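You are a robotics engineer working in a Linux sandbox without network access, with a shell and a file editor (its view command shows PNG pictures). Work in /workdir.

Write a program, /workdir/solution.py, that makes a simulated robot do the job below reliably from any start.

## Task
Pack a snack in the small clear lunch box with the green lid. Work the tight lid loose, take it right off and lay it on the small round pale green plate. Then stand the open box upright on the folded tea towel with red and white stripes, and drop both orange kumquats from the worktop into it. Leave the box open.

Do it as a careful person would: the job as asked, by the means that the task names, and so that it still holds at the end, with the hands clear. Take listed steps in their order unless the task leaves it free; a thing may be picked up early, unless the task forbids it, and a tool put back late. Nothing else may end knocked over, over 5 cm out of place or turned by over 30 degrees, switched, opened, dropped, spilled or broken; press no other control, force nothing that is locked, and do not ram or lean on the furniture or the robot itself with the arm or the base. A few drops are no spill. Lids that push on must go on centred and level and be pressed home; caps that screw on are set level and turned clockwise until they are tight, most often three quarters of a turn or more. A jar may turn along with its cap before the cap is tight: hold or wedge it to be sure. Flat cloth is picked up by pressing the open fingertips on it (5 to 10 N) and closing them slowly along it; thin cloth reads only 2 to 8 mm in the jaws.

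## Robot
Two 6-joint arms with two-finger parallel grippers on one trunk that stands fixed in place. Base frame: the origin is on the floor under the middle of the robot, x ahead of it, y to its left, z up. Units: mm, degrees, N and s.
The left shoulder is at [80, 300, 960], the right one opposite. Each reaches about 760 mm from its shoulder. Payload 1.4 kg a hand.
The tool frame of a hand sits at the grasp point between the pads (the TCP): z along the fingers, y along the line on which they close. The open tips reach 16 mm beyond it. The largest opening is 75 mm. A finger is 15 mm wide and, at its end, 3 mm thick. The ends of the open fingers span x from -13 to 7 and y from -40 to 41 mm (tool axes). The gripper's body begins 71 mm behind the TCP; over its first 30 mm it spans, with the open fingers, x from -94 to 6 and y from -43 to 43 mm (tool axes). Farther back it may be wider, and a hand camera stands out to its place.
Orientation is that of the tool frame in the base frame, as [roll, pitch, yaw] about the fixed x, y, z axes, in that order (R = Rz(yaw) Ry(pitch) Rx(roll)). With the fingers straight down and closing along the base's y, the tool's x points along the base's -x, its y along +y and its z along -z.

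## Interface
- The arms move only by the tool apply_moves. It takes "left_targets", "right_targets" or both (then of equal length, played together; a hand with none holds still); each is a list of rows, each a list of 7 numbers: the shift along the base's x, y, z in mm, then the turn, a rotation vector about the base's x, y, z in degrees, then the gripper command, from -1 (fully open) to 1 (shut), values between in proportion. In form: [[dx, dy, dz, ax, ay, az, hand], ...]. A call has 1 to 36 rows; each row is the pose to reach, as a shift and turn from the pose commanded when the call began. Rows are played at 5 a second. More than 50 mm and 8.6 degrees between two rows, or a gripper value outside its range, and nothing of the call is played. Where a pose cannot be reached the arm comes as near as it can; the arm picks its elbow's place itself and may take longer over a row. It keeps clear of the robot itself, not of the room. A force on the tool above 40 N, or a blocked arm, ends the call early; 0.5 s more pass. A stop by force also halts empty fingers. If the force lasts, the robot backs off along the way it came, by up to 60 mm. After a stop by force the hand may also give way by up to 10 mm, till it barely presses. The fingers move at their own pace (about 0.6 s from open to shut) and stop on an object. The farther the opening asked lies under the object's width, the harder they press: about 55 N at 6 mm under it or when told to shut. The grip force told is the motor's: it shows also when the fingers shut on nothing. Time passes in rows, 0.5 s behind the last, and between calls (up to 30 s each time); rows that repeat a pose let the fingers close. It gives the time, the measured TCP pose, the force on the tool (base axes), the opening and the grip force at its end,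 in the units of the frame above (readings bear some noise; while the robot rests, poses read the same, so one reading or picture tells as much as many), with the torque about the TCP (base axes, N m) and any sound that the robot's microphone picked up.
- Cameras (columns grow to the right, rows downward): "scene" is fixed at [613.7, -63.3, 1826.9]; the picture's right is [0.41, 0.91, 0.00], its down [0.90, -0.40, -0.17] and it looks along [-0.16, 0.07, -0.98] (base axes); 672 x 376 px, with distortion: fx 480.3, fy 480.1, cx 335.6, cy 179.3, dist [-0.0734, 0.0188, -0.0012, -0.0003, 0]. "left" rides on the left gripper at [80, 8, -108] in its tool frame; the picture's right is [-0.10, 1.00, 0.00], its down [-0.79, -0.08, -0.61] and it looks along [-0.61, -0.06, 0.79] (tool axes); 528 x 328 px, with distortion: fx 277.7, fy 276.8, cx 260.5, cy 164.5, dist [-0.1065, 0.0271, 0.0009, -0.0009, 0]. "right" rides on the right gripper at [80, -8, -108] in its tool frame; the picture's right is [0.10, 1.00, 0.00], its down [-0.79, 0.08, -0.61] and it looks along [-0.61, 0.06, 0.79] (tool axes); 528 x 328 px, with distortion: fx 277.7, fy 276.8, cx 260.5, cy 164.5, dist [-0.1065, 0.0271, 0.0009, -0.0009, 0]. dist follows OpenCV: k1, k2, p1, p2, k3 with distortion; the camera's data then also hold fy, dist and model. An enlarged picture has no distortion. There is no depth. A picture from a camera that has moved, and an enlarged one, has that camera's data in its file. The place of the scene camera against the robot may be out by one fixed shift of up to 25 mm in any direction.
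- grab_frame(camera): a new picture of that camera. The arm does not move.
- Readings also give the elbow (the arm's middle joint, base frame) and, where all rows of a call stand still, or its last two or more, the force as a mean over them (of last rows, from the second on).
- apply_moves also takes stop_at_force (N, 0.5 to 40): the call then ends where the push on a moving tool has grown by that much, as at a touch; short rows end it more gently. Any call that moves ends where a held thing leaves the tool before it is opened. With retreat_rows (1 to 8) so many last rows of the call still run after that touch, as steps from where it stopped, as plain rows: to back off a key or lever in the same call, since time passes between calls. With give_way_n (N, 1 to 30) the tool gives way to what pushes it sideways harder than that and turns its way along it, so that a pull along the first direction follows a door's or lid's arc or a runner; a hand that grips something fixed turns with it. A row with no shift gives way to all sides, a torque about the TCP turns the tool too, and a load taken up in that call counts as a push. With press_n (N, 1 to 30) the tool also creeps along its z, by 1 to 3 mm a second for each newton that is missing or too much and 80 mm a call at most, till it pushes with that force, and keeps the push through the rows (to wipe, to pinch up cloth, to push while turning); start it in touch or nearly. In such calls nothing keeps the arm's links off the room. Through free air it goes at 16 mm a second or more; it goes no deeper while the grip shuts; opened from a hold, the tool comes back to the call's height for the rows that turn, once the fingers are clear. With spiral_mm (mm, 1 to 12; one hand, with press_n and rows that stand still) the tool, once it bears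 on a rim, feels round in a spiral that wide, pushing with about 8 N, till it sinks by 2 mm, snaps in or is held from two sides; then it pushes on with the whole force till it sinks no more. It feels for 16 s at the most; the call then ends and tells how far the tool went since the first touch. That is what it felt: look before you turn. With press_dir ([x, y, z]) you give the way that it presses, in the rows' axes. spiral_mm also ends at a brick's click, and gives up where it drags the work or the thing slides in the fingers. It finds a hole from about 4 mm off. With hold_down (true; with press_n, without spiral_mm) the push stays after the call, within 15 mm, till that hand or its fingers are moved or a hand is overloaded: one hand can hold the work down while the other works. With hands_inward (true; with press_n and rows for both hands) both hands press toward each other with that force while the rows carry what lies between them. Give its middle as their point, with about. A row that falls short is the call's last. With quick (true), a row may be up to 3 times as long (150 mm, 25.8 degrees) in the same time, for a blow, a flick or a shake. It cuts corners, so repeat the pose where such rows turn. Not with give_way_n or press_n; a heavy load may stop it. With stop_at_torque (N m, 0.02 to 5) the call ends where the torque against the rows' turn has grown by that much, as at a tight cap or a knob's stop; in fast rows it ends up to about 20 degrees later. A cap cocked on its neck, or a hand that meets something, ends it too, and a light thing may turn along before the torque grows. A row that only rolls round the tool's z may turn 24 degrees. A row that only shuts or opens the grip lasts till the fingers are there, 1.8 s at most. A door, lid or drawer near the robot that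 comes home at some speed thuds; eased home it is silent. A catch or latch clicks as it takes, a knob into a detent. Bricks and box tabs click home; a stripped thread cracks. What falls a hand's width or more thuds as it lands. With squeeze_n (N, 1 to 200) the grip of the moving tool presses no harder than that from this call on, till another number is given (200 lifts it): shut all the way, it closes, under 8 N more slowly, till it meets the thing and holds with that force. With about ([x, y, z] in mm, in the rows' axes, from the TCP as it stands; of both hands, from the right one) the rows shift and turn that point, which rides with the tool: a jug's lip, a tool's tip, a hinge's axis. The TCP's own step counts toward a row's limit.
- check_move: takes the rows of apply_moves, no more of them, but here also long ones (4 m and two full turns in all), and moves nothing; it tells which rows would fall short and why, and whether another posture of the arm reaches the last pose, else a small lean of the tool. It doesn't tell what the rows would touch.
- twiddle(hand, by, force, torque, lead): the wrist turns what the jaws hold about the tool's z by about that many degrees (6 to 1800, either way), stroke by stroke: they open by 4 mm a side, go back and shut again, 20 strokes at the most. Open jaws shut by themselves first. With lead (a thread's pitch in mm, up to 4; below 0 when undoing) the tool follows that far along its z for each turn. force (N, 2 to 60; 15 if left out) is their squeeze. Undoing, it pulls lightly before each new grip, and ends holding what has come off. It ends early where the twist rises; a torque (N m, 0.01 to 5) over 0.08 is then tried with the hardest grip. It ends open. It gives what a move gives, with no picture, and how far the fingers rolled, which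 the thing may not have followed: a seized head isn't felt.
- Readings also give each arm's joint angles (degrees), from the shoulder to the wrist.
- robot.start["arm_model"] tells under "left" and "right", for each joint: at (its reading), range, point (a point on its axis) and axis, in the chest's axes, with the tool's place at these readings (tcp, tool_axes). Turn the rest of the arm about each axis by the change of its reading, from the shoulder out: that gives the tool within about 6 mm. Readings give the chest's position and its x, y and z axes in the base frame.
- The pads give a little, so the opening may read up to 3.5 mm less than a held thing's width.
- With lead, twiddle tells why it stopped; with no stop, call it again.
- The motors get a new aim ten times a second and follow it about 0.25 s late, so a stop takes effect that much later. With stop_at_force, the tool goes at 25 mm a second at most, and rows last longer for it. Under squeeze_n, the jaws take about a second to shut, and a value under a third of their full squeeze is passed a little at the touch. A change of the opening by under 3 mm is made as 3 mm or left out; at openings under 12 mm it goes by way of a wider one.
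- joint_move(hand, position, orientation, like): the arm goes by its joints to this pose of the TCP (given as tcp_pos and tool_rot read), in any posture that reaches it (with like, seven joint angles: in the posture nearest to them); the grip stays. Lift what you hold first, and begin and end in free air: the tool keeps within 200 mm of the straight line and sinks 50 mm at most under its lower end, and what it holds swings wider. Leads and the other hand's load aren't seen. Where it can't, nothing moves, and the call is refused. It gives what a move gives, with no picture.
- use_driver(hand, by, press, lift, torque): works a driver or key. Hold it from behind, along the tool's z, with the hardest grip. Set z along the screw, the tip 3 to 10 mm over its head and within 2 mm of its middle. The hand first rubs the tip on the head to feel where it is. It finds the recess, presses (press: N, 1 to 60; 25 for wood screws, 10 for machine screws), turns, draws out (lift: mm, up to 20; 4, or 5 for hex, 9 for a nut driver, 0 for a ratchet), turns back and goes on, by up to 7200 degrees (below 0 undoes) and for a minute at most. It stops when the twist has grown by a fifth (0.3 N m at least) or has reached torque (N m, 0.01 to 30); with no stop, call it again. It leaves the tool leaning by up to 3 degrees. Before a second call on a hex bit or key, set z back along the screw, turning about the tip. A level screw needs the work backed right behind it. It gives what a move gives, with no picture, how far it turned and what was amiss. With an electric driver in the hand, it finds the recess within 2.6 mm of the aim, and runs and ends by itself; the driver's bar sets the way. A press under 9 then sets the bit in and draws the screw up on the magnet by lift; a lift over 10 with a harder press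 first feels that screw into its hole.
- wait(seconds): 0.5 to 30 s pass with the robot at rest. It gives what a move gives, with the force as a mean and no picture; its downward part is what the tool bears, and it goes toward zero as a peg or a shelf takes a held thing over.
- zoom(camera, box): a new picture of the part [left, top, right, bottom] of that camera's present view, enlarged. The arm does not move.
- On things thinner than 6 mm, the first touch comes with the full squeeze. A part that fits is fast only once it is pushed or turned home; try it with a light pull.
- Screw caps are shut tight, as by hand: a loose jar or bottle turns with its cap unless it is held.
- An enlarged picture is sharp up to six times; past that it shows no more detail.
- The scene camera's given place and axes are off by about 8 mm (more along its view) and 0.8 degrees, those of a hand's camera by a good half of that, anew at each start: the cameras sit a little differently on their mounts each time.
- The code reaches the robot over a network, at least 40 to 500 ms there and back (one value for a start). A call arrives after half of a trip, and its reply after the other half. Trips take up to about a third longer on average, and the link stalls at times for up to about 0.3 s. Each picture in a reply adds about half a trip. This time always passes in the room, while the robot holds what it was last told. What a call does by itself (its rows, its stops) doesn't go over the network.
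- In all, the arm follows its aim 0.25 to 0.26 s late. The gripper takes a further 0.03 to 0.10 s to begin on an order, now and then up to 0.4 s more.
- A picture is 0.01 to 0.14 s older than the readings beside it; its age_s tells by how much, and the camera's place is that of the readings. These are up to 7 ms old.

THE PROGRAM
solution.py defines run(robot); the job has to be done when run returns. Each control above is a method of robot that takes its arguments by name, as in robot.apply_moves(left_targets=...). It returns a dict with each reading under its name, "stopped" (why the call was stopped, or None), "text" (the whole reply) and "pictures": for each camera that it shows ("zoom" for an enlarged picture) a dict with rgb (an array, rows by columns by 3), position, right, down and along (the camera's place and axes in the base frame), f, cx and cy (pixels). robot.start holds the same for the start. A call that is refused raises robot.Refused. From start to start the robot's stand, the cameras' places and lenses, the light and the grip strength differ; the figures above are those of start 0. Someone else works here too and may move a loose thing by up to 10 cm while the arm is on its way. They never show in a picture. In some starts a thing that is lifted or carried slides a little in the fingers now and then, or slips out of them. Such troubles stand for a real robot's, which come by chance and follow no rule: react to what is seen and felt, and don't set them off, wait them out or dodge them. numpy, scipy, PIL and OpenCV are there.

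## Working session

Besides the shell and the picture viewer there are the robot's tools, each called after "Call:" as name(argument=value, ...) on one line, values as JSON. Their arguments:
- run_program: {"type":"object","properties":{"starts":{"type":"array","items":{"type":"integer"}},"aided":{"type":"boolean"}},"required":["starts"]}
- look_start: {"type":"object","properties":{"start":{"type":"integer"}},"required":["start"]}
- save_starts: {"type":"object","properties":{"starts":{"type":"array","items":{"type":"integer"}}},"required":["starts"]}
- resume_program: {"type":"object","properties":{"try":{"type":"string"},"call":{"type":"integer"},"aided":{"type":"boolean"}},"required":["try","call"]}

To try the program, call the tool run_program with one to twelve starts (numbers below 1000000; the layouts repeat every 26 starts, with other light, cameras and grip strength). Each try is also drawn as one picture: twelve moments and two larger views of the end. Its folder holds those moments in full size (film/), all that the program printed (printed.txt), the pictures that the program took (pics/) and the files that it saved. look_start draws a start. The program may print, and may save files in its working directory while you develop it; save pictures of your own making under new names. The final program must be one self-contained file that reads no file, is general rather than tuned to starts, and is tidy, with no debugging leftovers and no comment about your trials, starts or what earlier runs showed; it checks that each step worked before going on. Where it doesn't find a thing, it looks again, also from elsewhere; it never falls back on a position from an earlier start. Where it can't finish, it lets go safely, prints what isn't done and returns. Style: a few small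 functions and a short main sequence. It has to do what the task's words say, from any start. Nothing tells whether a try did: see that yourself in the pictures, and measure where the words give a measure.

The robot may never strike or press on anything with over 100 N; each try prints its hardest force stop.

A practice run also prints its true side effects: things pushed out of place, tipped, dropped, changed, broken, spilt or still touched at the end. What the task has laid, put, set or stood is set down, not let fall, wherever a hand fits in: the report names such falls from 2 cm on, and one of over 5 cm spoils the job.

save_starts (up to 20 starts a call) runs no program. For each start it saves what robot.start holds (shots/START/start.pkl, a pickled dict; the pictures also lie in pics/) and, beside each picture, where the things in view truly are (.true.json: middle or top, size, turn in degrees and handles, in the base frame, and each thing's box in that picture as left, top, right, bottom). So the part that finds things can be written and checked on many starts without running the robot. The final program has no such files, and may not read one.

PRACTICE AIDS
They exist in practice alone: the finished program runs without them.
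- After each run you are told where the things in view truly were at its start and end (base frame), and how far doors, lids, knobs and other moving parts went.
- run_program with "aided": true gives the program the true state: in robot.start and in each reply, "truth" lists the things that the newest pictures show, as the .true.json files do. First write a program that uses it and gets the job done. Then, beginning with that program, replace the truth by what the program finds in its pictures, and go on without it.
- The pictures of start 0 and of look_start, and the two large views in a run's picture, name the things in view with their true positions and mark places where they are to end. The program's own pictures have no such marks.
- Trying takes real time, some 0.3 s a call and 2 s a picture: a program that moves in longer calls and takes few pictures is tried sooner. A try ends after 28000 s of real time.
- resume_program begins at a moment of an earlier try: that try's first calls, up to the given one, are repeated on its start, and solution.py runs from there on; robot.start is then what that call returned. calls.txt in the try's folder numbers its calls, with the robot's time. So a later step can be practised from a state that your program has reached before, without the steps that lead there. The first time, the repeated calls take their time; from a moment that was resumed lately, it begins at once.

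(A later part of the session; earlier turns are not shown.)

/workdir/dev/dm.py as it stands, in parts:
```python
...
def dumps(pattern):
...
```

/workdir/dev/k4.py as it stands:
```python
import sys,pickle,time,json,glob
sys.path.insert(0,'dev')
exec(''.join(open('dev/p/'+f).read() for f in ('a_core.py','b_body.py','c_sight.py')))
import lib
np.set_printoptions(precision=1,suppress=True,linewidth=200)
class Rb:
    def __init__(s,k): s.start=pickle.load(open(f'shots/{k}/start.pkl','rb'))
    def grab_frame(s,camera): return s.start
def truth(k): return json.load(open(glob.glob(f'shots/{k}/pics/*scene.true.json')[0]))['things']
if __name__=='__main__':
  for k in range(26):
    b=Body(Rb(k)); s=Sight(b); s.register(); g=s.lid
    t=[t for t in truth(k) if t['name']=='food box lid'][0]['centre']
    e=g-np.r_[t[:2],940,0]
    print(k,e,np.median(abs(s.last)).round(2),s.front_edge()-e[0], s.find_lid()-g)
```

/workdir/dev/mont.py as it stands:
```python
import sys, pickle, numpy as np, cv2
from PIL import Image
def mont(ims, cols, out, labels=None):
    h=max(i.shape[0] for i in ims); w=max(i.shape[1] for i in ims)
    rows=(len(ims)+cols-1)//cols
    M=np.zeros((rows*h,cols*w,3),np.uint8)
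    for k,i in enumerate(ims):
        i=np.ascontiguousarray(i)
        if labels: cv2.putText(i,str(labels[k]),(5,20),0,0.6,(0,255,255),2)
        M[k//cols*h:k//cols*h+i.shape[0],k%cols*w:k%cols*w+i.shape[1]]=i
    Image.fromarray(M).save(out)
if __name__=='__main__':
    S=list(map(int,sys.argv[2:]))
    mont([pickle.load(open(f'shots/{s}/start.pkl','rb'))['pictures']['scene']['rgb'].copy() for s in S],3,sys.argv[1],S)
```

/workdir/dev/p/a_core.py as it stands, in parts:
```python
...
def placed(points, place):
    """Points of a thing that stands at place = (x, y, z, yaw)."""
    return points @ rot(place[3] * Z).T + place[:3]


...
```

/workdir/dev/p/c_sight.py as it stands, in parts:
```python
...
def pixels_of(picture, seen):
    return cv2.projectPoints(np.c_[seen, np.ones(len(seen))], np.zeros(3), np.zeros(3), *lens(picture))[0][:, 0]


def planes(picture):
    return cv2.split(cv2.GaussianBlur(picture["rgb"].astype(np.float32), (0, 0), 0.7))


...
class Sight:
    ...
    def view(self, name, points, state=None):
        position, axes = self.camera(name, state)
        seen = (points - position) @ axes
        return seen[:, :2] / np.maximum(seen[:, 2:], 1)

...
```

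```bash
cd /workdir; cat dev/p/c_sight.py
```

```text
# ---------------------------------------------------------------- pictures

BLEED = 0.4     # pixels by which a bright thing spreads over a dark ground
REACH = 850     # things farther from the robot are not looked at


def lens(picture):
    matrix = np.array([[picture["f"], 0, picture["cx"]], [0, picture.get("fy", picture["f"]), picture["cy"]], [0, 0, 1]])
    return matrix, np.array(picture.get("dist", np.zeros(5)), float)


def rays(picture, pixels):
    """Pixels as points on the plane one unit in front of the camera."""
    return cv2.undistortPointsIter(np.reshape(pixels, (-1, 1, 2)).astype(float), *lens(picture),
                                   None, None, (3, 20, 1e-6))[:, 0]


def pixels_of(picture, seen):
    return cv2.projectPoints(np.c_[seen, np.ones(len(seen))], np.zeros(3), np.zeros(3), *lens(picture))[0][:, 0]


def planes(picture):
    return cv2.split(cv2.GaussianBlur(picture["rgb"].astype(np.float32), (0, 0), 0.7))


def tidied(mask, operation, size):
    mask = cv2.morphologyEx(mask.astype(np.uint8), operation, cv2.getStructuringElement(cv2.MORPH_ELLIPSE, (size, size)))
    return mask * np.float32(100), mask > 0


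def green_colour(red, green, blue):
    score = green - np.maximum(red, blue)
    return score, (score > 0.2 * (green + 8)) & (score > 12)


def pale_green_colour(red, green, blue):
    return green, (green > 70) & (green > 0.9 * red) & (green < 1.25 * red) & (blue < 0.8 * green)


def milky_colour(red, green, blue):
    grey = (green > 60) & (blue > 0.62 * green) & (green > 0.56 * red) & (green < 1.15 * red)
    fruit = tidied(orange_colour(red, green, blue)[1], cv2.MORPH_DILATE, 5)[1]
    return tidied(grey | fruit, cv2.MORPH_OPEN, 13)


def red_stripes(red, green, blue):
    return tidied((red > 55) & (green < 0.55 * red) & (blue > 0.55 * green), cv2.MORPH_CLOSE, 25)


def orange_colour(red, green, blue):
    return red - blue, (red > 65) & (blue < 0.46 * green) & (green > 0.5 * red) & (green < 1.1 * red)


Kind = namedtuple("Kind", "name colour shape height")
THE_LID = Kind("lid", green_colour, slab(LID + [-0.5, 0, 2.5], 3, 1.8), LID[2])
THE_BOX = Kind("box", milky_colour, slab(BOX, 10, 1), BOX[2])
THE_PLATE = Kind("plate", pale_green_colour, slab(PLATE * [1, 1, 0.2], 80, 1), PLATE[2])
THE_TOWEL = Kind("tea towel", red_stripes, slab(TOWEL, 5, 4), TOWEL[2])
A_KUMQUAT = Kind("kumquat", orange_colour, slab(KUMQUAT, 13, 8), KUMQUAT[2])


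def patches(mask, least):
    """The connected parts of a mask with at least so many pixels, each as a mask."""
    mask = cv2.morphologyEx(mask.astype(np.uint8), cv2.MORPH_OPEN, np.ones((3, 3)))
    count, labels, stats, _ = cv2.connectedComponentsWithStats(mask)
    return [labels == i for i in range(1, count) if stats[i, cv2.CC_STAT_AREA] >= least]


def outline(score, patch, count=70):
    """Points on the edge of a patch, put to a fraction of a pixel where the score falls to half."""
    contours = cv2.findContours(patch.astype(np.uint8), cv2.RETR_EXTERNAL, cv2.CHAIN_APPROX_NONE)[0]
    points = max(contours, key=len)[:, 0].astype(float)
    along = np.roll(points, -3, 0) - np.roll(points, 3, 0)
    normals = np.c_[-along[:, 1], along[:, 0]] / (np.linalg.norm(along, axis=1)[:, None] + 1e-9)
    keep = np.flatnonzero((points > 5).all(1) & (points < np.array(patch.shape[::-1]) - 6).all(1))
    keep = keep[::max(1, len(keep) // count)]
    if len(keep) < 12:
        return None
    steps = np.arange(-4, 4.01, 0.25)
    across = (points[keep, None] + normals[keep, None] * steps[:, None]).astype(np.float32)
    profile = cv2.remap(score, across[..., 0], across[..., 1], cv2.INTER_LINEAR)
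    low, high = profile[:, -4:].mean(1)[:, None], profile[:, 2:10].max(1)[:, None] * 0.96
    share = np.clip((profile - low) / np.maximum(high - low, 1), 0, 1)
    share[np.arange(len(steps)) < share.argmax(1)[:, None]] = 1
    return points[keep] + normals[keep] * (share.sum(1) * 0.25 - 4.125 - BLEED)[:, None]


class Sight:
    """The cameras, and a running estimate of how far they and the joints are from their readings.

    Each picture of the lid, whose size is known, refines that estimate together with the lid's place.
    """

    OFFSETS = {"left": np.r_[0:6], "right": np.r_[6:12]}
    MOUNTS = {"left": np.r_[12:18], "right": np.r_[18:24], "scene": np.r_[24:30]}
    PLAY, PLACE = np.r_[30:36], np.r_[36:40]
    DOUBT = np.r_[[0.8, 1, 1.2, 2, 2, 2.5] * 2, [4.5, 4.5, 4.5, 0.45, 0.45, 0.45] * 2, 15, 15, 15, 0.05, 0.05, 0.6,
                  0.25, 0.06, 0.06, 0.1, 0.3, 0.25, 60, 60, 60, 20]
    DRIFT = 0.08

    def __init__(self, body):
        self.body = body
        self.mounts = {}
        for name, picture in body.robot.start["pictures"].items():
            position, axes = picture["position"], np.c_[picture["right"], picture["down"], picture["along"]]
            if name != "scene":
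                tool, turn = getattr(body, name).tool
                position, axes = turn.T @ (position - tool), turn.T @ axes
            self.mounts[name] = position, rot(rotvec(axes))
        self.state = np.zeros(len(self.DOUBT))
        self.spread = np.diag(self.DOUBT ** 2)
        self.front = 0.0

    @property
    def lid(self):
        return self.state[self.PLACE].copy()

    @property
    def worktop(self):
        return self.lid[2] - LID[2] - BOX[2]

    def grab(self, camera):
        return self.body.note(self.body.robot.grab_frame(camera=camera))["pictures"][camera]

    def camera(self, name, state=None):
        """True position and axes of a camera."""
        state = self.state if state is None else state
        mount = state[self.MOUNTS[name]]
        position, axes = self.mounts[name][0] + mount[:3], rot(mount[3:]) @ self.mounts[name][1]
        if name == "scene":
            return position, axes
        arm = getattr(self.body, name)
        tool, turn = arm.chain(arm.joints + state[self.OFFSETS[name]] + state[self.PLAY])[:2]
        return tool + turn @ position, turn @ axes

    def view(self, name, points, state=None):
        position, axes = self.camera(name, state)
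        seen = (points - position) @ axes
        return seen[:, :2] / np.maximum(seen[:, 2:], 1)

    def on_level(self, name, seen, height):
        """Where rays of a camera meet a level plane."""
        position, axes = self.camera(name)
        ways = np.c_[seen, np.ones(len(seen))] @ axes.T
        return position + ways * ((height - position[2]) / np.minimum(ways[:, 2], -1e-3))[:, None]

    def forget(self, part, value, doubt):
        self.spread[part, :] = self.spread[:, part] = 0
        self.spread[part, part] = np.square(doubt)
        self.state[part] = value

    def take_in(self, name, picture, seen):
        """Refine the estimate with the lid's outline as a camera saw it; tells whether it fitted."""
        def misfit(state):
            return outside(self.view(name, placed(THE_LID.shape, state[self.PLACE]), state), seen) * picture["f"]

        def off_centre(state):
            model = self.view(name, placed(THE_LID.shape, state[self.PLACE]), state)
            return np.tile(model.mean(0) - seen.mean(0), len(seen)) * picture["f"]

        self.forget(self.PLAY, 0, self.DOUBT[self.PLAY])
        if name in self.OFFSETS:
            self.spread[self.OFFSETS[name], self.OFFSETS[name]] += self.DRIFT ** 2
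        for coarse in (None, off_centre):
            state, spread = robust_fit(misfit, self.state, np.linalg.cholesky(self.spread), coarse)
            if np.mean(abs(misfit(state)) < 1.2) > 0.6:
                self.state, self.spread = state, (spread + spread.T) / 2
                for arm in self.body.arms:
                    arm.offsets = state[self.OFFSETS[arm.name]]
                return True
        return False

    def refine(self, name):
        """Look at the lid, where it is thought to be, with a hand's camera."""
        picture = self.grab(name)
        score, mask = THE_LID.colour(*planes(picture))
        expected = self.view(name, placed(THE_LID.shape, self.lid))
        near = [patch for patch in patches(mask, 150)
                if outside(expected, rays(picture, np.argwhere(patch).mean(0)[::-1]))[0] < 0.25]
        return bool(near) and self.take_in(
            name, picture, rays(picture, outline(score, max(near, key=lambda patch: score[patch].sum()))))

    def register(self):
        """Tie the scene camera to the lid, whose distance is told by its size."""
        picture = self.grab("scene")
        score, mask = THE_LID.colour(*planes(picture))
        eye = self.camera("scene")[0]
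        for patch in sorted(patches(mask, 400), key=lambda patch: -score[patch].sum())[:1]:
            seen = rays(picture, outline(score, patch))
            place, length = rectangle(self.on_level("scene", seen, eye[2] - 1000))
            self.state[self.PLACE] = np.r_[eye + (place[:3] - eye) * LID[1] / length, place[3]]
            return self.take_in("scene", picture, seen)
        return False

    def find_front(self):
        """Find the x of the worktop's front edge: where the dark top begins, on the robot's side of the box."""
        picture = self.grab("scene")
        xs, ys = self.lid[0] + np.arange(-260.0, -50, 2), self.lid[1] + np.arange(-350.0, 450, 8)
        grid = np.stack([*np.meshgrid(xs, ys), np.full((len(ys), len(xs)), self.worktop)], -1)
        pixels = pixels_of(picture, self.view("scene", grid.reshape(-1, 3))).reshape(len(ys), -1, 2)
        grey = cv2.remap(np.log(10 + planes(picture)[1]), pixels.astype(np.float32), None, cv2.INTER_LINEAR,
                         borderMode=cv2.BORDER_REPLICATE)
        self.front = xs[2 + (grey[:, :-3] - grey[:, 3:]).clip(-0.5, 0.5).mean(0).argmax()]

    def match(self, name, picture, seen, shape, top):
        """The level place of a shape that best fits an outline; None if the outline is of something else."""
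        def misfit(place):
            return outside(self.view(name, placed(shape, place)), seen) * picture["f"]

        def share(points, place):
            return area(points) / area(self.view(name, placed(shape, place)))

        guess = rectangle(self.on_level(name, seen, top + shape[:, 2].mean()))[0]
        guess[2] = top
        if guess[0] < self.front or np.linalg.norm(guess[:2]) > REACH or not 0.3 < share(seen, guess) < 2:
            return None
        place = robust_fit(misfit, guess, np.diag([40.0, 40, 0, 20])[:, [0, 1, 3]])[0]
        pixel = np.linalg.norm(place[:3] - self.camera(name)[0]) / picture["f"]
        fitting = seen[abs(misfit(place)) * pixel < 2.5 + np.ptp(shape[:, 1]) / 100]
        self.last = len(fitting) / len(seen), share(fitting, place)
        return place if len(fitting) > 0.5 * len(seen) and share(fitting, place) > 0.35 else None

    def find(self, kind, name="scene", base=0.0):
        """The places of all things of a kind that a camera now sees, if they stand so high over the worktop."""
        picture = self.grab(name)
        score, mask = kind.colour(*planes(picture))
        outlines = [outline(score, patch) for patch in patches(mask, np.ptp(kind.shape[:, 0]) ** 2 / 25)]
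        places = [self.match(name, picture, rays(picture, pixels), kind.shape, self.worktop + base + kind.height)
                  for pixels in outlines if pixels is not None]
        return [place for place in places if place is not None]

    def follow_lid(self, place):
        self.forget(self.PLACE[[0, 1, 3]], place[[0, 1, 3]], [2.0, 2.0, 1.0])

    def vantage(self, arm, target, orientation, distance):
        """The tool pose with this orientation from which the hand's camera sees target above the fingers."""
        position, axes = self.mounts[arm.name]
        ray = orientation @ axes @ [0, -0.32, 0.95]
        return target - distance * ray - orientation @ position, orientation
```

```bash
cd /workdir; cat dev/p/d_open.py; cat dev/t_dbg.py dev/t7.py dev/t_wrap.py
```

```text
# ---------------------------------------------------------------- looking about

def rest(body, *arms):
    """Bring hands up and back, out of the scene camera's way."""
    body.move({arm: (np.array([340.0, 310 * arm.side, 1030]), aim(0, 30)) for arm in arms or body.arms})


def learn_arm(body, sight, arm):
    """Look at the lid from several sides with a hand's camera; tells whether enough of the views fitted."""
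    views, fitted = [(-25, 65, -90), (0, 55, 0), (25, 55, 0), (15, 70, 90)], 0
    for view in views:
        turn, tilt, roll = view
        heading = bearing(sight.lid[:3] - arm.points[0]) - turn * arm.side
        pose = sight.vantage(arm, sight.lid[:3], aim(heading, tilt, roll * arm.side), 280)
        if reachable(arm, [pose]):
            body.move({arm: pose}, opening=0)
            if sight.refine(arm.name):
                fitted += 1
            elif views.count(view) == 1:
                views.append(view)
    rest(body, arm)
    return fitted >= 3


def calibrate(body):
    """Learn where the hands and the cameras truly are."""
    for _ in range(3):
        for arm in body.arms:
            arm.offsets = np.zeros(6)
        sight = Sight(body)
        if sight.register() and all(learn_arm(body, sight, arm) for arm in body.arms):
            sight.find_front()
            if any(apart(place, sight.lid) < 4 for place in sight.find(THE_LID, base=BOX[2])):
                return sight
    raise Failed("the box with the green lid was not seen well enough")


def search(body, sight, kind, base=0.0, wanted=lambda place: True):
    """The places of the things of a kind: from the scene camera, or else from the hands' cameras."""
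    places = list(filter(wanted, sight.find(kind, base=base)))
    for arm, y in ((arm, y) for y in (100, 300) for arm in body.arms):
        if not places:
            target = np.array([sight.front + 110, y * arm.side, sight.worktop])
            body.move({arm: sight.vantage(arm, target, aim(bearing(target - arm.points[0]), 30), 330)})
            places = list(filter(wanted, sight.find(kind, arm.name, base)))
            rest(body, arm)
    if not places:
        raise Failed(f"the {kind.name} was not found")
    return places


def look_again(sight, kind, place, camera="scene"):
    """Where a thing is now that was at a place a moment ago; that place itself if the thing is hidden."""
    places = sight.find(kind, camera, place[2] - kind.height - sight.worktop)
    return min((found for found in places if apart(found, place) < 130), key=lambda found: apart(found, place),
               default=place)


def home_in(sight, kind, place, approach, camera="scene"):
    """Approach a thing and look again, till it is still where it was approached."""
    for _ in range(4):
        approach(place)
        place, before = look_again(sight, kind, place, camera), place
        if apart(place, before) < 10:
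            return place
    raise Failed(f"the {kind.name} does not stay in place")


def confirm(sight, kind, goal, base, within):
    """The place of a thing that was put down at a goal."""
    for place in sight.find(kind, base=base):
        if apart(place, goal) < within:
            return place
    raise Failed(f"the {kind.name} is not where it was put")


# ---------------------------------------------------------------- loosening the lid

def pry_holds(body, lid):
    """For each hand: a point on the box's end wall just under the lid, the wall's normal, and the tool's orientation.

    The jaws stand upright and lean a little, so that only the lower finger bears on the wall.
    """
    turn = rot(lid[3] * Z)
    return {arm: (placed(np.array([30 - BOX[0] / 2, arm.side * BOX[1] / 2, -LID[2] - 12]), lid), turn @ Y * arm.side,
                  turn @ aim(-56 * arm.side, 77, 63.5 * arm.side)) for arm in body.arms}


def stand_off(body, holds, out, up=0.0, **options):
    body.move({arm: tool_at(point + out * normal + up * (Z - 0.4 * X), orientation, TIP_CORNER)
               for arm, (point, normal, orientation) in holds.items()}, **options)


def squeeze(body, holds, force):
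    """Press the fingertips on the box from both ends and a little down; tells whether they stayed in place."""
    postures = {arm: arm.reach(*tool_at(point, orientation, TIP_CORNER)) for arm, (point, _, orientation) in holds.items()}
    body.play({arm: arm.command_for(joints + arm.wind_up(joints, -force * (holds[arm][1] + 0.07 * Z)))
               for arm, joints in postures.items()}, {}, step=12)
    return all(arm.miss(joints) < 22 for arm, joints in postures.items())


def lid_is_loose(body):
    return body.heard.rfind("pop") > body.heard.rfind("snap")


def loosen_lid(body, sight):
    """Hold the box between both hands, ever harder, and flick the jaws open under the lid's rim till it pops."""
    lid = search(body, sight, THE_LID, BOX[2])[0]
    sight.follow_lid(home_in(sight, THE_LID, lid, lambda place: stand_off(body, pry_holds(body, place), 30, 55, opening=0)))
    for arm in body.arms:
        sight.refine(arm.name)
    for force in PRY_FORCES:
        holds = pry_holds(body, sight.lid)
        stand_off(body, holds, 10, opening=0, within=2.5)
        if apart(look_again(sight, THE_LID, sight.lid), sight.lid) > 8:
            raise Failed("the box was moved")
        if squeeze(body, holds, 2) and squeeze(body, holds, force):
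            body.jaws(body.arms, 20, 200)
        stand_off(body, holds, 14, step=15)
        sight.follow_lid(look_again(sight, THE_LID, sight.lid))
        if lid_is_loose(body):
            return stand_off(body, holds, 30, 55)
    raise Failed("the lid stays tight")


# ---------------------------------------------------------------- moving the lid

def at_lid_edge(lid, depth, up=0.0):
    """The pose with the fingertips so far in over the lid's near edge, jaws upright."""
    return tool_at(placed(np.array([depth - LID[0] / 2, 0, up - LID[2] / 2]), lid), aim(lid[3], 90, -90), TIP)


def take_lid(body, sight):
    """Pinch the lid's narrow rim, set the lid down again overhanging the box, and lift it with a deep grip there.

    Gives the middle of the lid's near edge in the tool frame.
    """
    arm = body.right
    lid = search(body, sight, THE_LID, BOX[2])[0]
    sight.follow_lid(home_in(sight, THE_LID, lid, lambda place: body.move({arm: at_lid_edge(place, -70, 60)}, 24)))
    sight.refine(arm.name)
    lid = sight.lid
    body.move({arm: at_lid_edge(lid, -12)}, within=1.5)
    body.move({arm: at_lid_edge(lid, 7)}, step=12)
    body.grip(arm, 25, 1)
    for depth, up in ((7, 14), (-18, 14), (-18, 2)):
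        body.move({arm: at_lid_edge(lid, depth, up)}, step=15)
    body.let_go(arm, 20)
    lid = look_again(sight, THE_LID, np.r_[placed(-20 * X, lid), lid[3]])
    body.move({arm: at_lid_edge(lid, 19)}, step=15)
    body.grip(arm, 25, 1)
    body.move({arm: at_lid_edge(lid, 19, 25)})
    position, orientation = arm.pose()
    lid = look_again(sight, THE_LID, np.r_[lid[:2], position[2] + LID[2] / 2, lid[3]])
    return orientation.T @ (placed(-LID[0] / 2 * X - LID[2] / 2 * Z, lid) - position)


def over_plate(plate, edge, slope, pitch, up=0.0, back=0.0):
    """The pose that holds the lid's near edge (a point of the tool) so that the lid slopes down to the plate's far rim."""
    point = plate[:3] + LID[0] / 2 * X + LID[2] / 2 * Z - rot(slope * Y) @ X * LID[0] + up * Z
    return tool_at(point, aim(0, 90 - pitch, -90), edge * [1, 0, 1] + back * Z)


def lay_lid(body, sight):
    """Take the lid off and lay it on the plate: far edge first, then the lower finger dips away under the near edge."""
    arm = body.right
    rest(body)
    plate = search(body, sight, THE_PLATE)[0]
    edge = take_lid(body, sight)
    plate = home_in(sight, THE_PLATE, look_again(sight, THE_PLATE, plate),
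                    lambda place: body.move({arm: over_plate(place, edge, 10, 0, 55)}))
    body.move({arm: over_plate(plate, edge, 10, 10, 20)})
    body.move({arm: over_plate(plate, edge, 10, 10)}, step=15)
    body.let_go(arm, 16)
    body.move({arm: over_plate(plate, edge, 0, 30, 8, 6)}, opening=24, step=15)
    body.move({arm: over_plate(plate, edge, 0, 30, 10, 45)}, step=15)
    rest(body, arm)
    confirm(sight, THE_LID, plate, PLATE[2], 30)


# ---------------------------------------------------------------- the box and the kumquats

def at_box_wall(arm, box, tilt, up=0.0):
    """The pose with the fingers astride the box's end wall on this arm's side."""
    return placed(np.array([0, arm.side * (BOX[1] / 2 - 1), up - 13]), box), aim(box[3], tilt)


def squared(towel):
    """The place of the box when it stands in the middle of the towel, square with it."""
    return np.r_[towel[:2], towel[2] + BOX[2], (towel[3] + 45) % 90 - 45]


def stand_box(body, sight):
    """Carry the open box by an end wall and stand it on the towel."""
    box, towel = search(body, sight, THE_BOX)[0], search(body, sight, THE_TOWEL)[0]
    arm, tilt = next(((arm, tilt) for tilt in range(45, 66, 5) for arm in body.arms if reachable(
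        arm, [at_box_wall(arm, place, tilt, up) for place in (box, squared(towel)) for up in (0, 50)])), (None, None))
    if arm is None:
        raise Failed("no hand reaches both the box and the towel")
    box = home_in(sight, THE_BOX, box, lambda place: body.move({arm: at_box_wall(arm, place, tilt, 50)}, 36))
    body.move({arm: at_box_wall(arm, box, tilt)}, step=15, within=4)
    body.grip(arm, 25, 0.7)
    body.move({arm: at_box_wall(arm, box, tilt, 48)})
    goal = squared(look_again(sight, THE_TOWEL, towel))
    body.move({arm: at_box_wall(arm, goal, tilt, 23)}, within=4)
    body.move({arm: at_box_wall(arm, goal, tilt, -1)}, step=10)
    body.let_go(arm, 30)
    body.move({arm: at_box_wall(arm, goal, tilt, 50)})
    rest(body, arm)
    return confirm(sight, THE_BOX, goal, TOWEL[2], 25)


PINCH = np.array([-1.0, 0, 9.5])    # where a kumquat lies between the pads


def at_kumquat(arm, kumquat, up=0.0):
    return tool_at(kumquat[:3] + (up - KUMQUAT[2] / 2) * Z, aim(0.6 * bearing(kumquat[:3] - arm.points[0]), 42), PINCH)


def in_box(box, tilt, up=0.0):
    """The pose that holds a kumquat as low in the box as the fingers reach over its near wall."""
    low = max(KUMQUAT[2] - BOX[2], 20 - 72 / np.tan(np.radians(tilt)))
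    return tool_at(placed(np.array([24, 0, low + up]), box), aim(box[3], tilt), PINCH)


def pack_kumquat(body, sight, box):
    """Bring the loose kumquat nearest to the box into it."""
    arm = body.left
    kumquat = min(search(body, sight, A_KUMQUAT, wanted=lambda place: apart(place, box) > 75),
                  key=lambda place: apart(place, box))
    kumquat = home_in(sight, A_KUMQUAT, kumquat, lambda place: body.move({arm: at_kumquat(arm, place, 45)}, 56), arm.name)
    body.move({arm: at_kumquat(arm, kumquat)}, step=15, within=2.5)
    body.grip(arm, 5, 15)
    body.move({arm: at_kumquat(arm, kumquat, 115)})
    tilt = next((tilt for tilt in range(45, 70, 5) if reachable(arm, [in_box(box, tilt), in_box(box, tilt, 65)])), 70)
    body.move({arm: in_box(box, tilt, 65)})
    body.move({arm: in_box(box, tilt)}, step=15)
    body.let_go(arm, 45)
    body.move({arm: in_box(box, tilt, 65)})
    rest(body, arm)


# ---------------------------------------------------------------- the job

def withdraw(body):
    """Put back what a hand still holds, draw both hands clear and bring them to rest."""
    for arm in body.arms:
        with suppress(Failed):
            if arm.taken_at is not None and arm.width > 0.7:
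                position, orientation = arm.taken_at
                body.move({arm: (position + max(30, arm.pose()[0][2] - position[2]) * Z, orientation)})
                body.move({arm: arm.taken_at}, step=15)
        with suppress(Failed):
            if arm.taken_at is not None:
                body.let_go(arm, min(arm.width + 20, MAX_OPENING))
    for back, up in ((25, 0), (25, 50)):
        with suppress(Failed):
            low = {arm: arm.pose() for arm in body.arms if arm.pose()[0][2] < 1010}
            if low:
                body.move({arm: (p - back * r[:, 2] + up * Z, r) for arm, (p, r) in low.items()}, step=20)
    with suppress(Failed):
        rest(body)


def persist(step, body, *arguments):
    """Do a step; if it goes wrong, withdraw and begin it anew."""
    for tries_left in (3, 2, 1, 0):
        try:
            return step(body, *arguments)
        except Failed as trouble:
            print(f"{step.__name__}: {trouble}")
            withdraw(body)
            if not tries_left:
                raise


np.set_printoptions(precision=1,suppress=True,linewidth=200)
import pickle,base64,sys
TRUTH={}
VERBOSE=[1]
def _who(n=2):
    f=sys._getframe(n); o=[]
    while f and len(o)<3:
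        nm=f.f_code.co_name
        if nm not in ('play','move','g','note','<lambda>','<module>','run','grab','find','_who','jaws','<dictcomp>'): o.append('%s:%d'%(nm,f.f_lineno))
        f=f.f_back
    return '<'.join(o[:2])
def _truth(r):
    ks=[]
    for t in r.get('truth',[]) or []:
        if 'centre' not in t or 'drawer' in t['name'] or 'door' in t['name']: continue
        n=t['name']
        if n=='kumquat': n='kum%d'%(t['size'][0]>26.5) if False else 'kum%d'%len(ks); ks.append(1)
        if n.startswith('kum') and sum(x['name']=='kumquat' for x in r['truth'])<2:
            n=min(('kum0','kum1'),key=lambda k:np.linalg.norm(np.subtract(TRUTH.get(k,t)['centre'],t['centre'])))
        if n=='tumbler' or 'tilt' not in t: continue
        o=TRUTH.get(n); TRUTH[n]=t
        if o and (np.abs(np.subtract(o['centre'],t['centre'])).max()>1.5 or abs(o['tilt']-t['tilt'])>2):
            print('      T %s %s y%.0f t%.0f'%(n,[int(x) for x in t['centre']],t['yaw']+90,t['tilt']))
class Counted:
    def __init__(s,r,n=0): s.r=r; s.n=n; s.start=r.start; s.Refused=r.Refused; _truth(r.start)
    def __getattr__(s,k):
        f=getattr(s.r,k)
        def g(**kw):
            s.n+=1; r=f(**kw); s.reply=r
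            h=[l for l in r['text'].splitlines() if l.startswith('heard')]
            if (h and VERBOSE[0]) or r['stopped']: print('   !!',s.n,h,r['stopped'],r.get('time'),_who())
            _truth(r)
            return r
        return g
_play=Body.play
def play(self,commands,openings,*a,**k):
    try: _play(self,commands,openings,*a,**k)
    finally:
        r=self.robot.reply; w=_who()
        if VERBOSE[0] and not w.startswith(('rest','calib')):
            print(self.robot.n,'%.0fs'%r['time'],w,' | '.join('%s %s w%.1f F%s'%(a.name[0],a.pose()[0]+a.pose()[1]@TIP,a.width,np.round(r[a.name+'_wrist_force']).astype(int)) for a in self.arms if a in commands or a in openings))
Body.play=play
_find=Sight.find
DUMP=[]
def find(self,kind,name='scene',base=0.0):
    self.last=(0,0); f=_find(self,kind,name,base)
    DUMP.append(dict(n=self.body.robot.n,kind=kind.name,name=name,base=base,state=self.state.copy(),front=self.front,mounts=self.mounts,arms=[dict(a.__dict__) for a in self.body.arms],pic=self.body.robot.reply['pictures'][name],found=f,truth=dict(TRUTH)))
    print(self.body.robot.n,'  see',kind.name,name,*f,np.round(self.last,2).tolist())
    return f
Sight.find=find
_refine=Sight.refine
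def refine(self,name):
    ok=_refine(self,name)
    if not ok or not _who().startswith('calib'): print(self.body.robot.n,'  refine',name,ok,self.lid)
    return ok
Sight.refine=refine
def ck(name,body,sight,**extra):
    d=dict(arms=[dict(a.__dict__) for a in body.arms],body={k:v for k,v in body.__dict__.items() if k not in('arms','left','right','robot')},sight={k:v for k,v in sight.__dict__.items() if k!='body'},extra=extra,n=body.robot.n)
    pickle.dump(d,open('ck_%s.pkl'%name,'wb')); print('CK',name,'call',body.robot.n)
def restore(robot):
    d=pickle.loads(base64.b64decode(CKDATA))
    body=Body.__new__(Body); body.robot=Counted(robot,d['n']); body.__dict__.update(d.get('body',{'heard':d.get('heard')})); body.arms=[]
    for x in d['arms']:
        a=Arm.__new__(Arm); a.__dict__.update(x); body.arms.append(a)
    body.left,body.right=body.arms
    sight=Sight.__new__(Sight); sight.front=498; sight.__dict__.update(d['sight']); sight.body=body
    return body,sight,d['extra']
def zoom_tip(body,cam):
    body.robot.zoom(camera=cam,box=[200,85,330,175])
def _run(robot):
    body=Body(Counted(robot)); rest(body); sight=calibrate(body); ck('cal',body,sight); print(sight.lid,sight.front)
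    persist(loosen_lid,body,sight); ck('loose',body,sight)
    persist(lay_lid,body,sight); ck('laid',body,sight)
    box=persist(stand_box,body,sight); ck('stood',body,sight,box=box)
    for _ in range(2): persist(pack_kumquat,body,sight,box)
    sight.find(A_KUMQUAT,base=20); sight.find(THE_BOX,base=17)
def run(robot):
    import io,contextlib,traceback,gzip
    log=io.StringIO()
    with contextlib.redirect_stdout(log):
        try: _run(robot)
        except Exception as e: print('!! EXC',repr(e),[ '%s:%d'%(f.name,f.lineno) for f in traceback.extract_tb(e.__traceback__)][2:])
    open('log.txt','w').write(log.getvalue()); pickle.dump(DUMP,open('dump.pkl','wb'))
    print('\n'.join(l[:200] for l in log.getvalue().splitlines() if '!!' in l or (l[:1].islower() and ': ' in l)))
```

```bash
cd /workdir; cat dev/k20.py dev/dm.py dev/rs.sh; ls; ls runs | tail -5 2>/dev/null
```

```text
from dm import *
from mont import mont
box=None; ims=[]; last=None
for run,d,s in list(dumps('runs/032*'))+list(dumps('runs/025_start[169]*')):
    if d['kind']=='box' and d['base']==17 and d['found']: box=d['found'][0]
    if d['kind']=='kumquat' and d['name']=='scene':
        pic=d['pic']; r,g,b=planes(pic); o=[]
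        for thr in (0.46,0.55,0.62):
            m=(r>65)&(b<thr*g)&(g>0.5*r)&(g<1.1*r)
            px=np.argwhere(m)[:,::-1]; P=s.on_level('scene',rays(pic,px),box[2]-50)
            loc=(P-box[:3])@rot(box[3]*Z); n=(abs(loc[:,:2])<BOX[:2]/2).all(1).sum()
            mm=np.linalg.norm(box[:3]-50*Z-s.camera('scene')[0])/pic['f']
            o.append(round(n*mm*mm/(np.pi*13**2),2))
        if run!=last: print('\n',run,end=' '); last=run
        print(*o,end=' | ')
        if d['base']==20:
            u,v=pixels_of(pic,s.view('scene',box[None,:3]))[0].astype(int); im=np.pad(pic['rgb'],((60,60),(60,60),(0,0)))[v:v+120,u:u+120]
            ims.append(cv2.resize(im,None,fx=2,fy=2,interpolation=cv2.INTER_CUBIC))
mont(ims,6,'dev/v.png',['']*len(ims))
from k4 import *
exec(open('dev/p/d_open.py').read())
def dumps(pattern):
    for f in sorted(glob.glob(pattern+'/dump.pkl')):
        for d in pickle.load(open(f,'rb')):
            b=Body.__new__(Body); b.arms=[]
            for x in d['arms']:
                a=Arm.__new__(Arm); a.__dict__.update(x); b.arms.append(a)
            b.left,b.right=b.arms
            s=Sight.__new__(Sight); s.body=b; s.state=d['state']; s.front=d['front']; s.mounts=d['mounts']; s.grab=lambda n,p=d['pic']:p
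            yield f.split('/')[1],d,s
#!/bin/sh
# rs.sh run ckname tails...
cd /workdir; r=$1; c=$2; shift; shift; (cat dev/p/*.py dev/t_dbg.py; echo "CKDATA='$(base64 -w0 runs/$r/ck_$c.pkl)'"; cat "$@") > solution.py; python3 -m py_compile solution.py; cat runs/$r/printed.txt runs/$r/log.txt 2>/dev/null | grep "CK $c"
__pycache__
dev
pics
runs
shots
solution.py
start0
032_start14
032_start15
032_start4
032_start7
032_start8
```

```bash
cd /workdir; cat > dev/k21.py <<'E'
from dm import *
box=None; last=None
for run,d,s in list(dumps('runs/032*'))+list(dumps('runs/025_start[169]*')):
    if d['kind']=='box' and d['base']==17 and d['found']: box=d['found'][0]
    if d['kind']=='kumquat' and d['name']=='scene':
        pic=d['pic']; o=[]
        xs,ys=np.arange(-50.,51,2),np.arange(-70.,71,2)
        grid=np.stack([*np.meshgrid(xs,ys),np.full((len(ys),len(xs)),-50.)],-1)
        px=pixels_of(pic,s.view('scene',placed(grid.reshape(-1,3),box))).reshape(len(ys),-1,2).astype(np.float32)
        r,g,b=[cv2.remap(p,px,None,cv2.INTER_LINEAR) for p in planes(pic)]
        ratio=b/g; med=np.median(ratio)
        for thr in (0.7,0.78,0.85):
            m=(ratio<thr*med)&(r>g)
            o.append(round(m.sum()*4/(np.pi*13**2),2))
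        if run!=last: print('\n',run,round(float(med),2),end=' '); last=run
        print(*o,end=' | ')
E
PYTHONPATH=dev python3 dev/k21.py
```

```text
Traceback (most recent call last):
  File "/workdir/dev/k21.py", line 1, in <module>
    from dm import *
  File "/workdir/dev/dm.py", line 1, in <module>
    from k4 import *
  File "/workdir/dev/k4.py", line 3, in <module>
    exec(''.join(open('dev/p/'+f).read() for f in ('a_core.py','b_body.py','c_sight.py')))
    ~~~~^^^^^^^^^^^^^^^^^^^^^^^^^^^^^^^^^^^^^^^^^^^^^^^^^^^^^^^^^^^^^^^^^^^^^^^^^^^^^^^^^^
  File "<string>", line 8, in <module>
ModuleNotFoundError: No module named 'cv2'
```

```bash
cd /workdir; python3 dev/k21.py
```

```text
 032_start11 0.83 0.0 0.0 0.0 | 1.07 1.23 1.37 | 2.07 2.27 2.52 | 
 032_start12 0.85 0.0 0.0 0.0 | 1.09 1.24 1.36 | 2.09 2.36 2.58 | 
 032_start13 0.87 0.0 0.0 0.0 | 1.05 1.24 1.43 | 1.33 1.64 1.98 | 
 032_start14 0.84 0.0 0.0 0.0 | 1.24 1.35 1.53 | 1.94 2.29 2.53 | 
 032_start15 0.83 0.0 0.0 0.0 | 1.03 1.19 1.33 | 2.09 2.28 2.57 | 
 032_start4 0.84 0.0 0.0 0.0 | 1.0 1.18 1.32 | 2.0 2.2 2.54 | 
 032_start7 0.8 0.0 0.0 0.0 | 1.07 1.21 1.33 | 2.09 2.25 2.47 | 
 032_start8 0.81 0.0 0.0 0.0 | 1.02 1.19 1.39 | 1.96 2.29 2.56 | 
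 025_start10 0.82 0.0 0.0 0.0 | 1.07 1.18 1.35 | 2.12 2.33 2.61 | 
 025_start6 0.87 0.0 0.0 0.0 | 1.12 1.29 1.48 | 2.2 2.49 2.94 | 
 025_start9 0.77 0.0 0.0 0.0 | 1.21 1.36 1.48 | 1.77 2.0 2.34 | 
```

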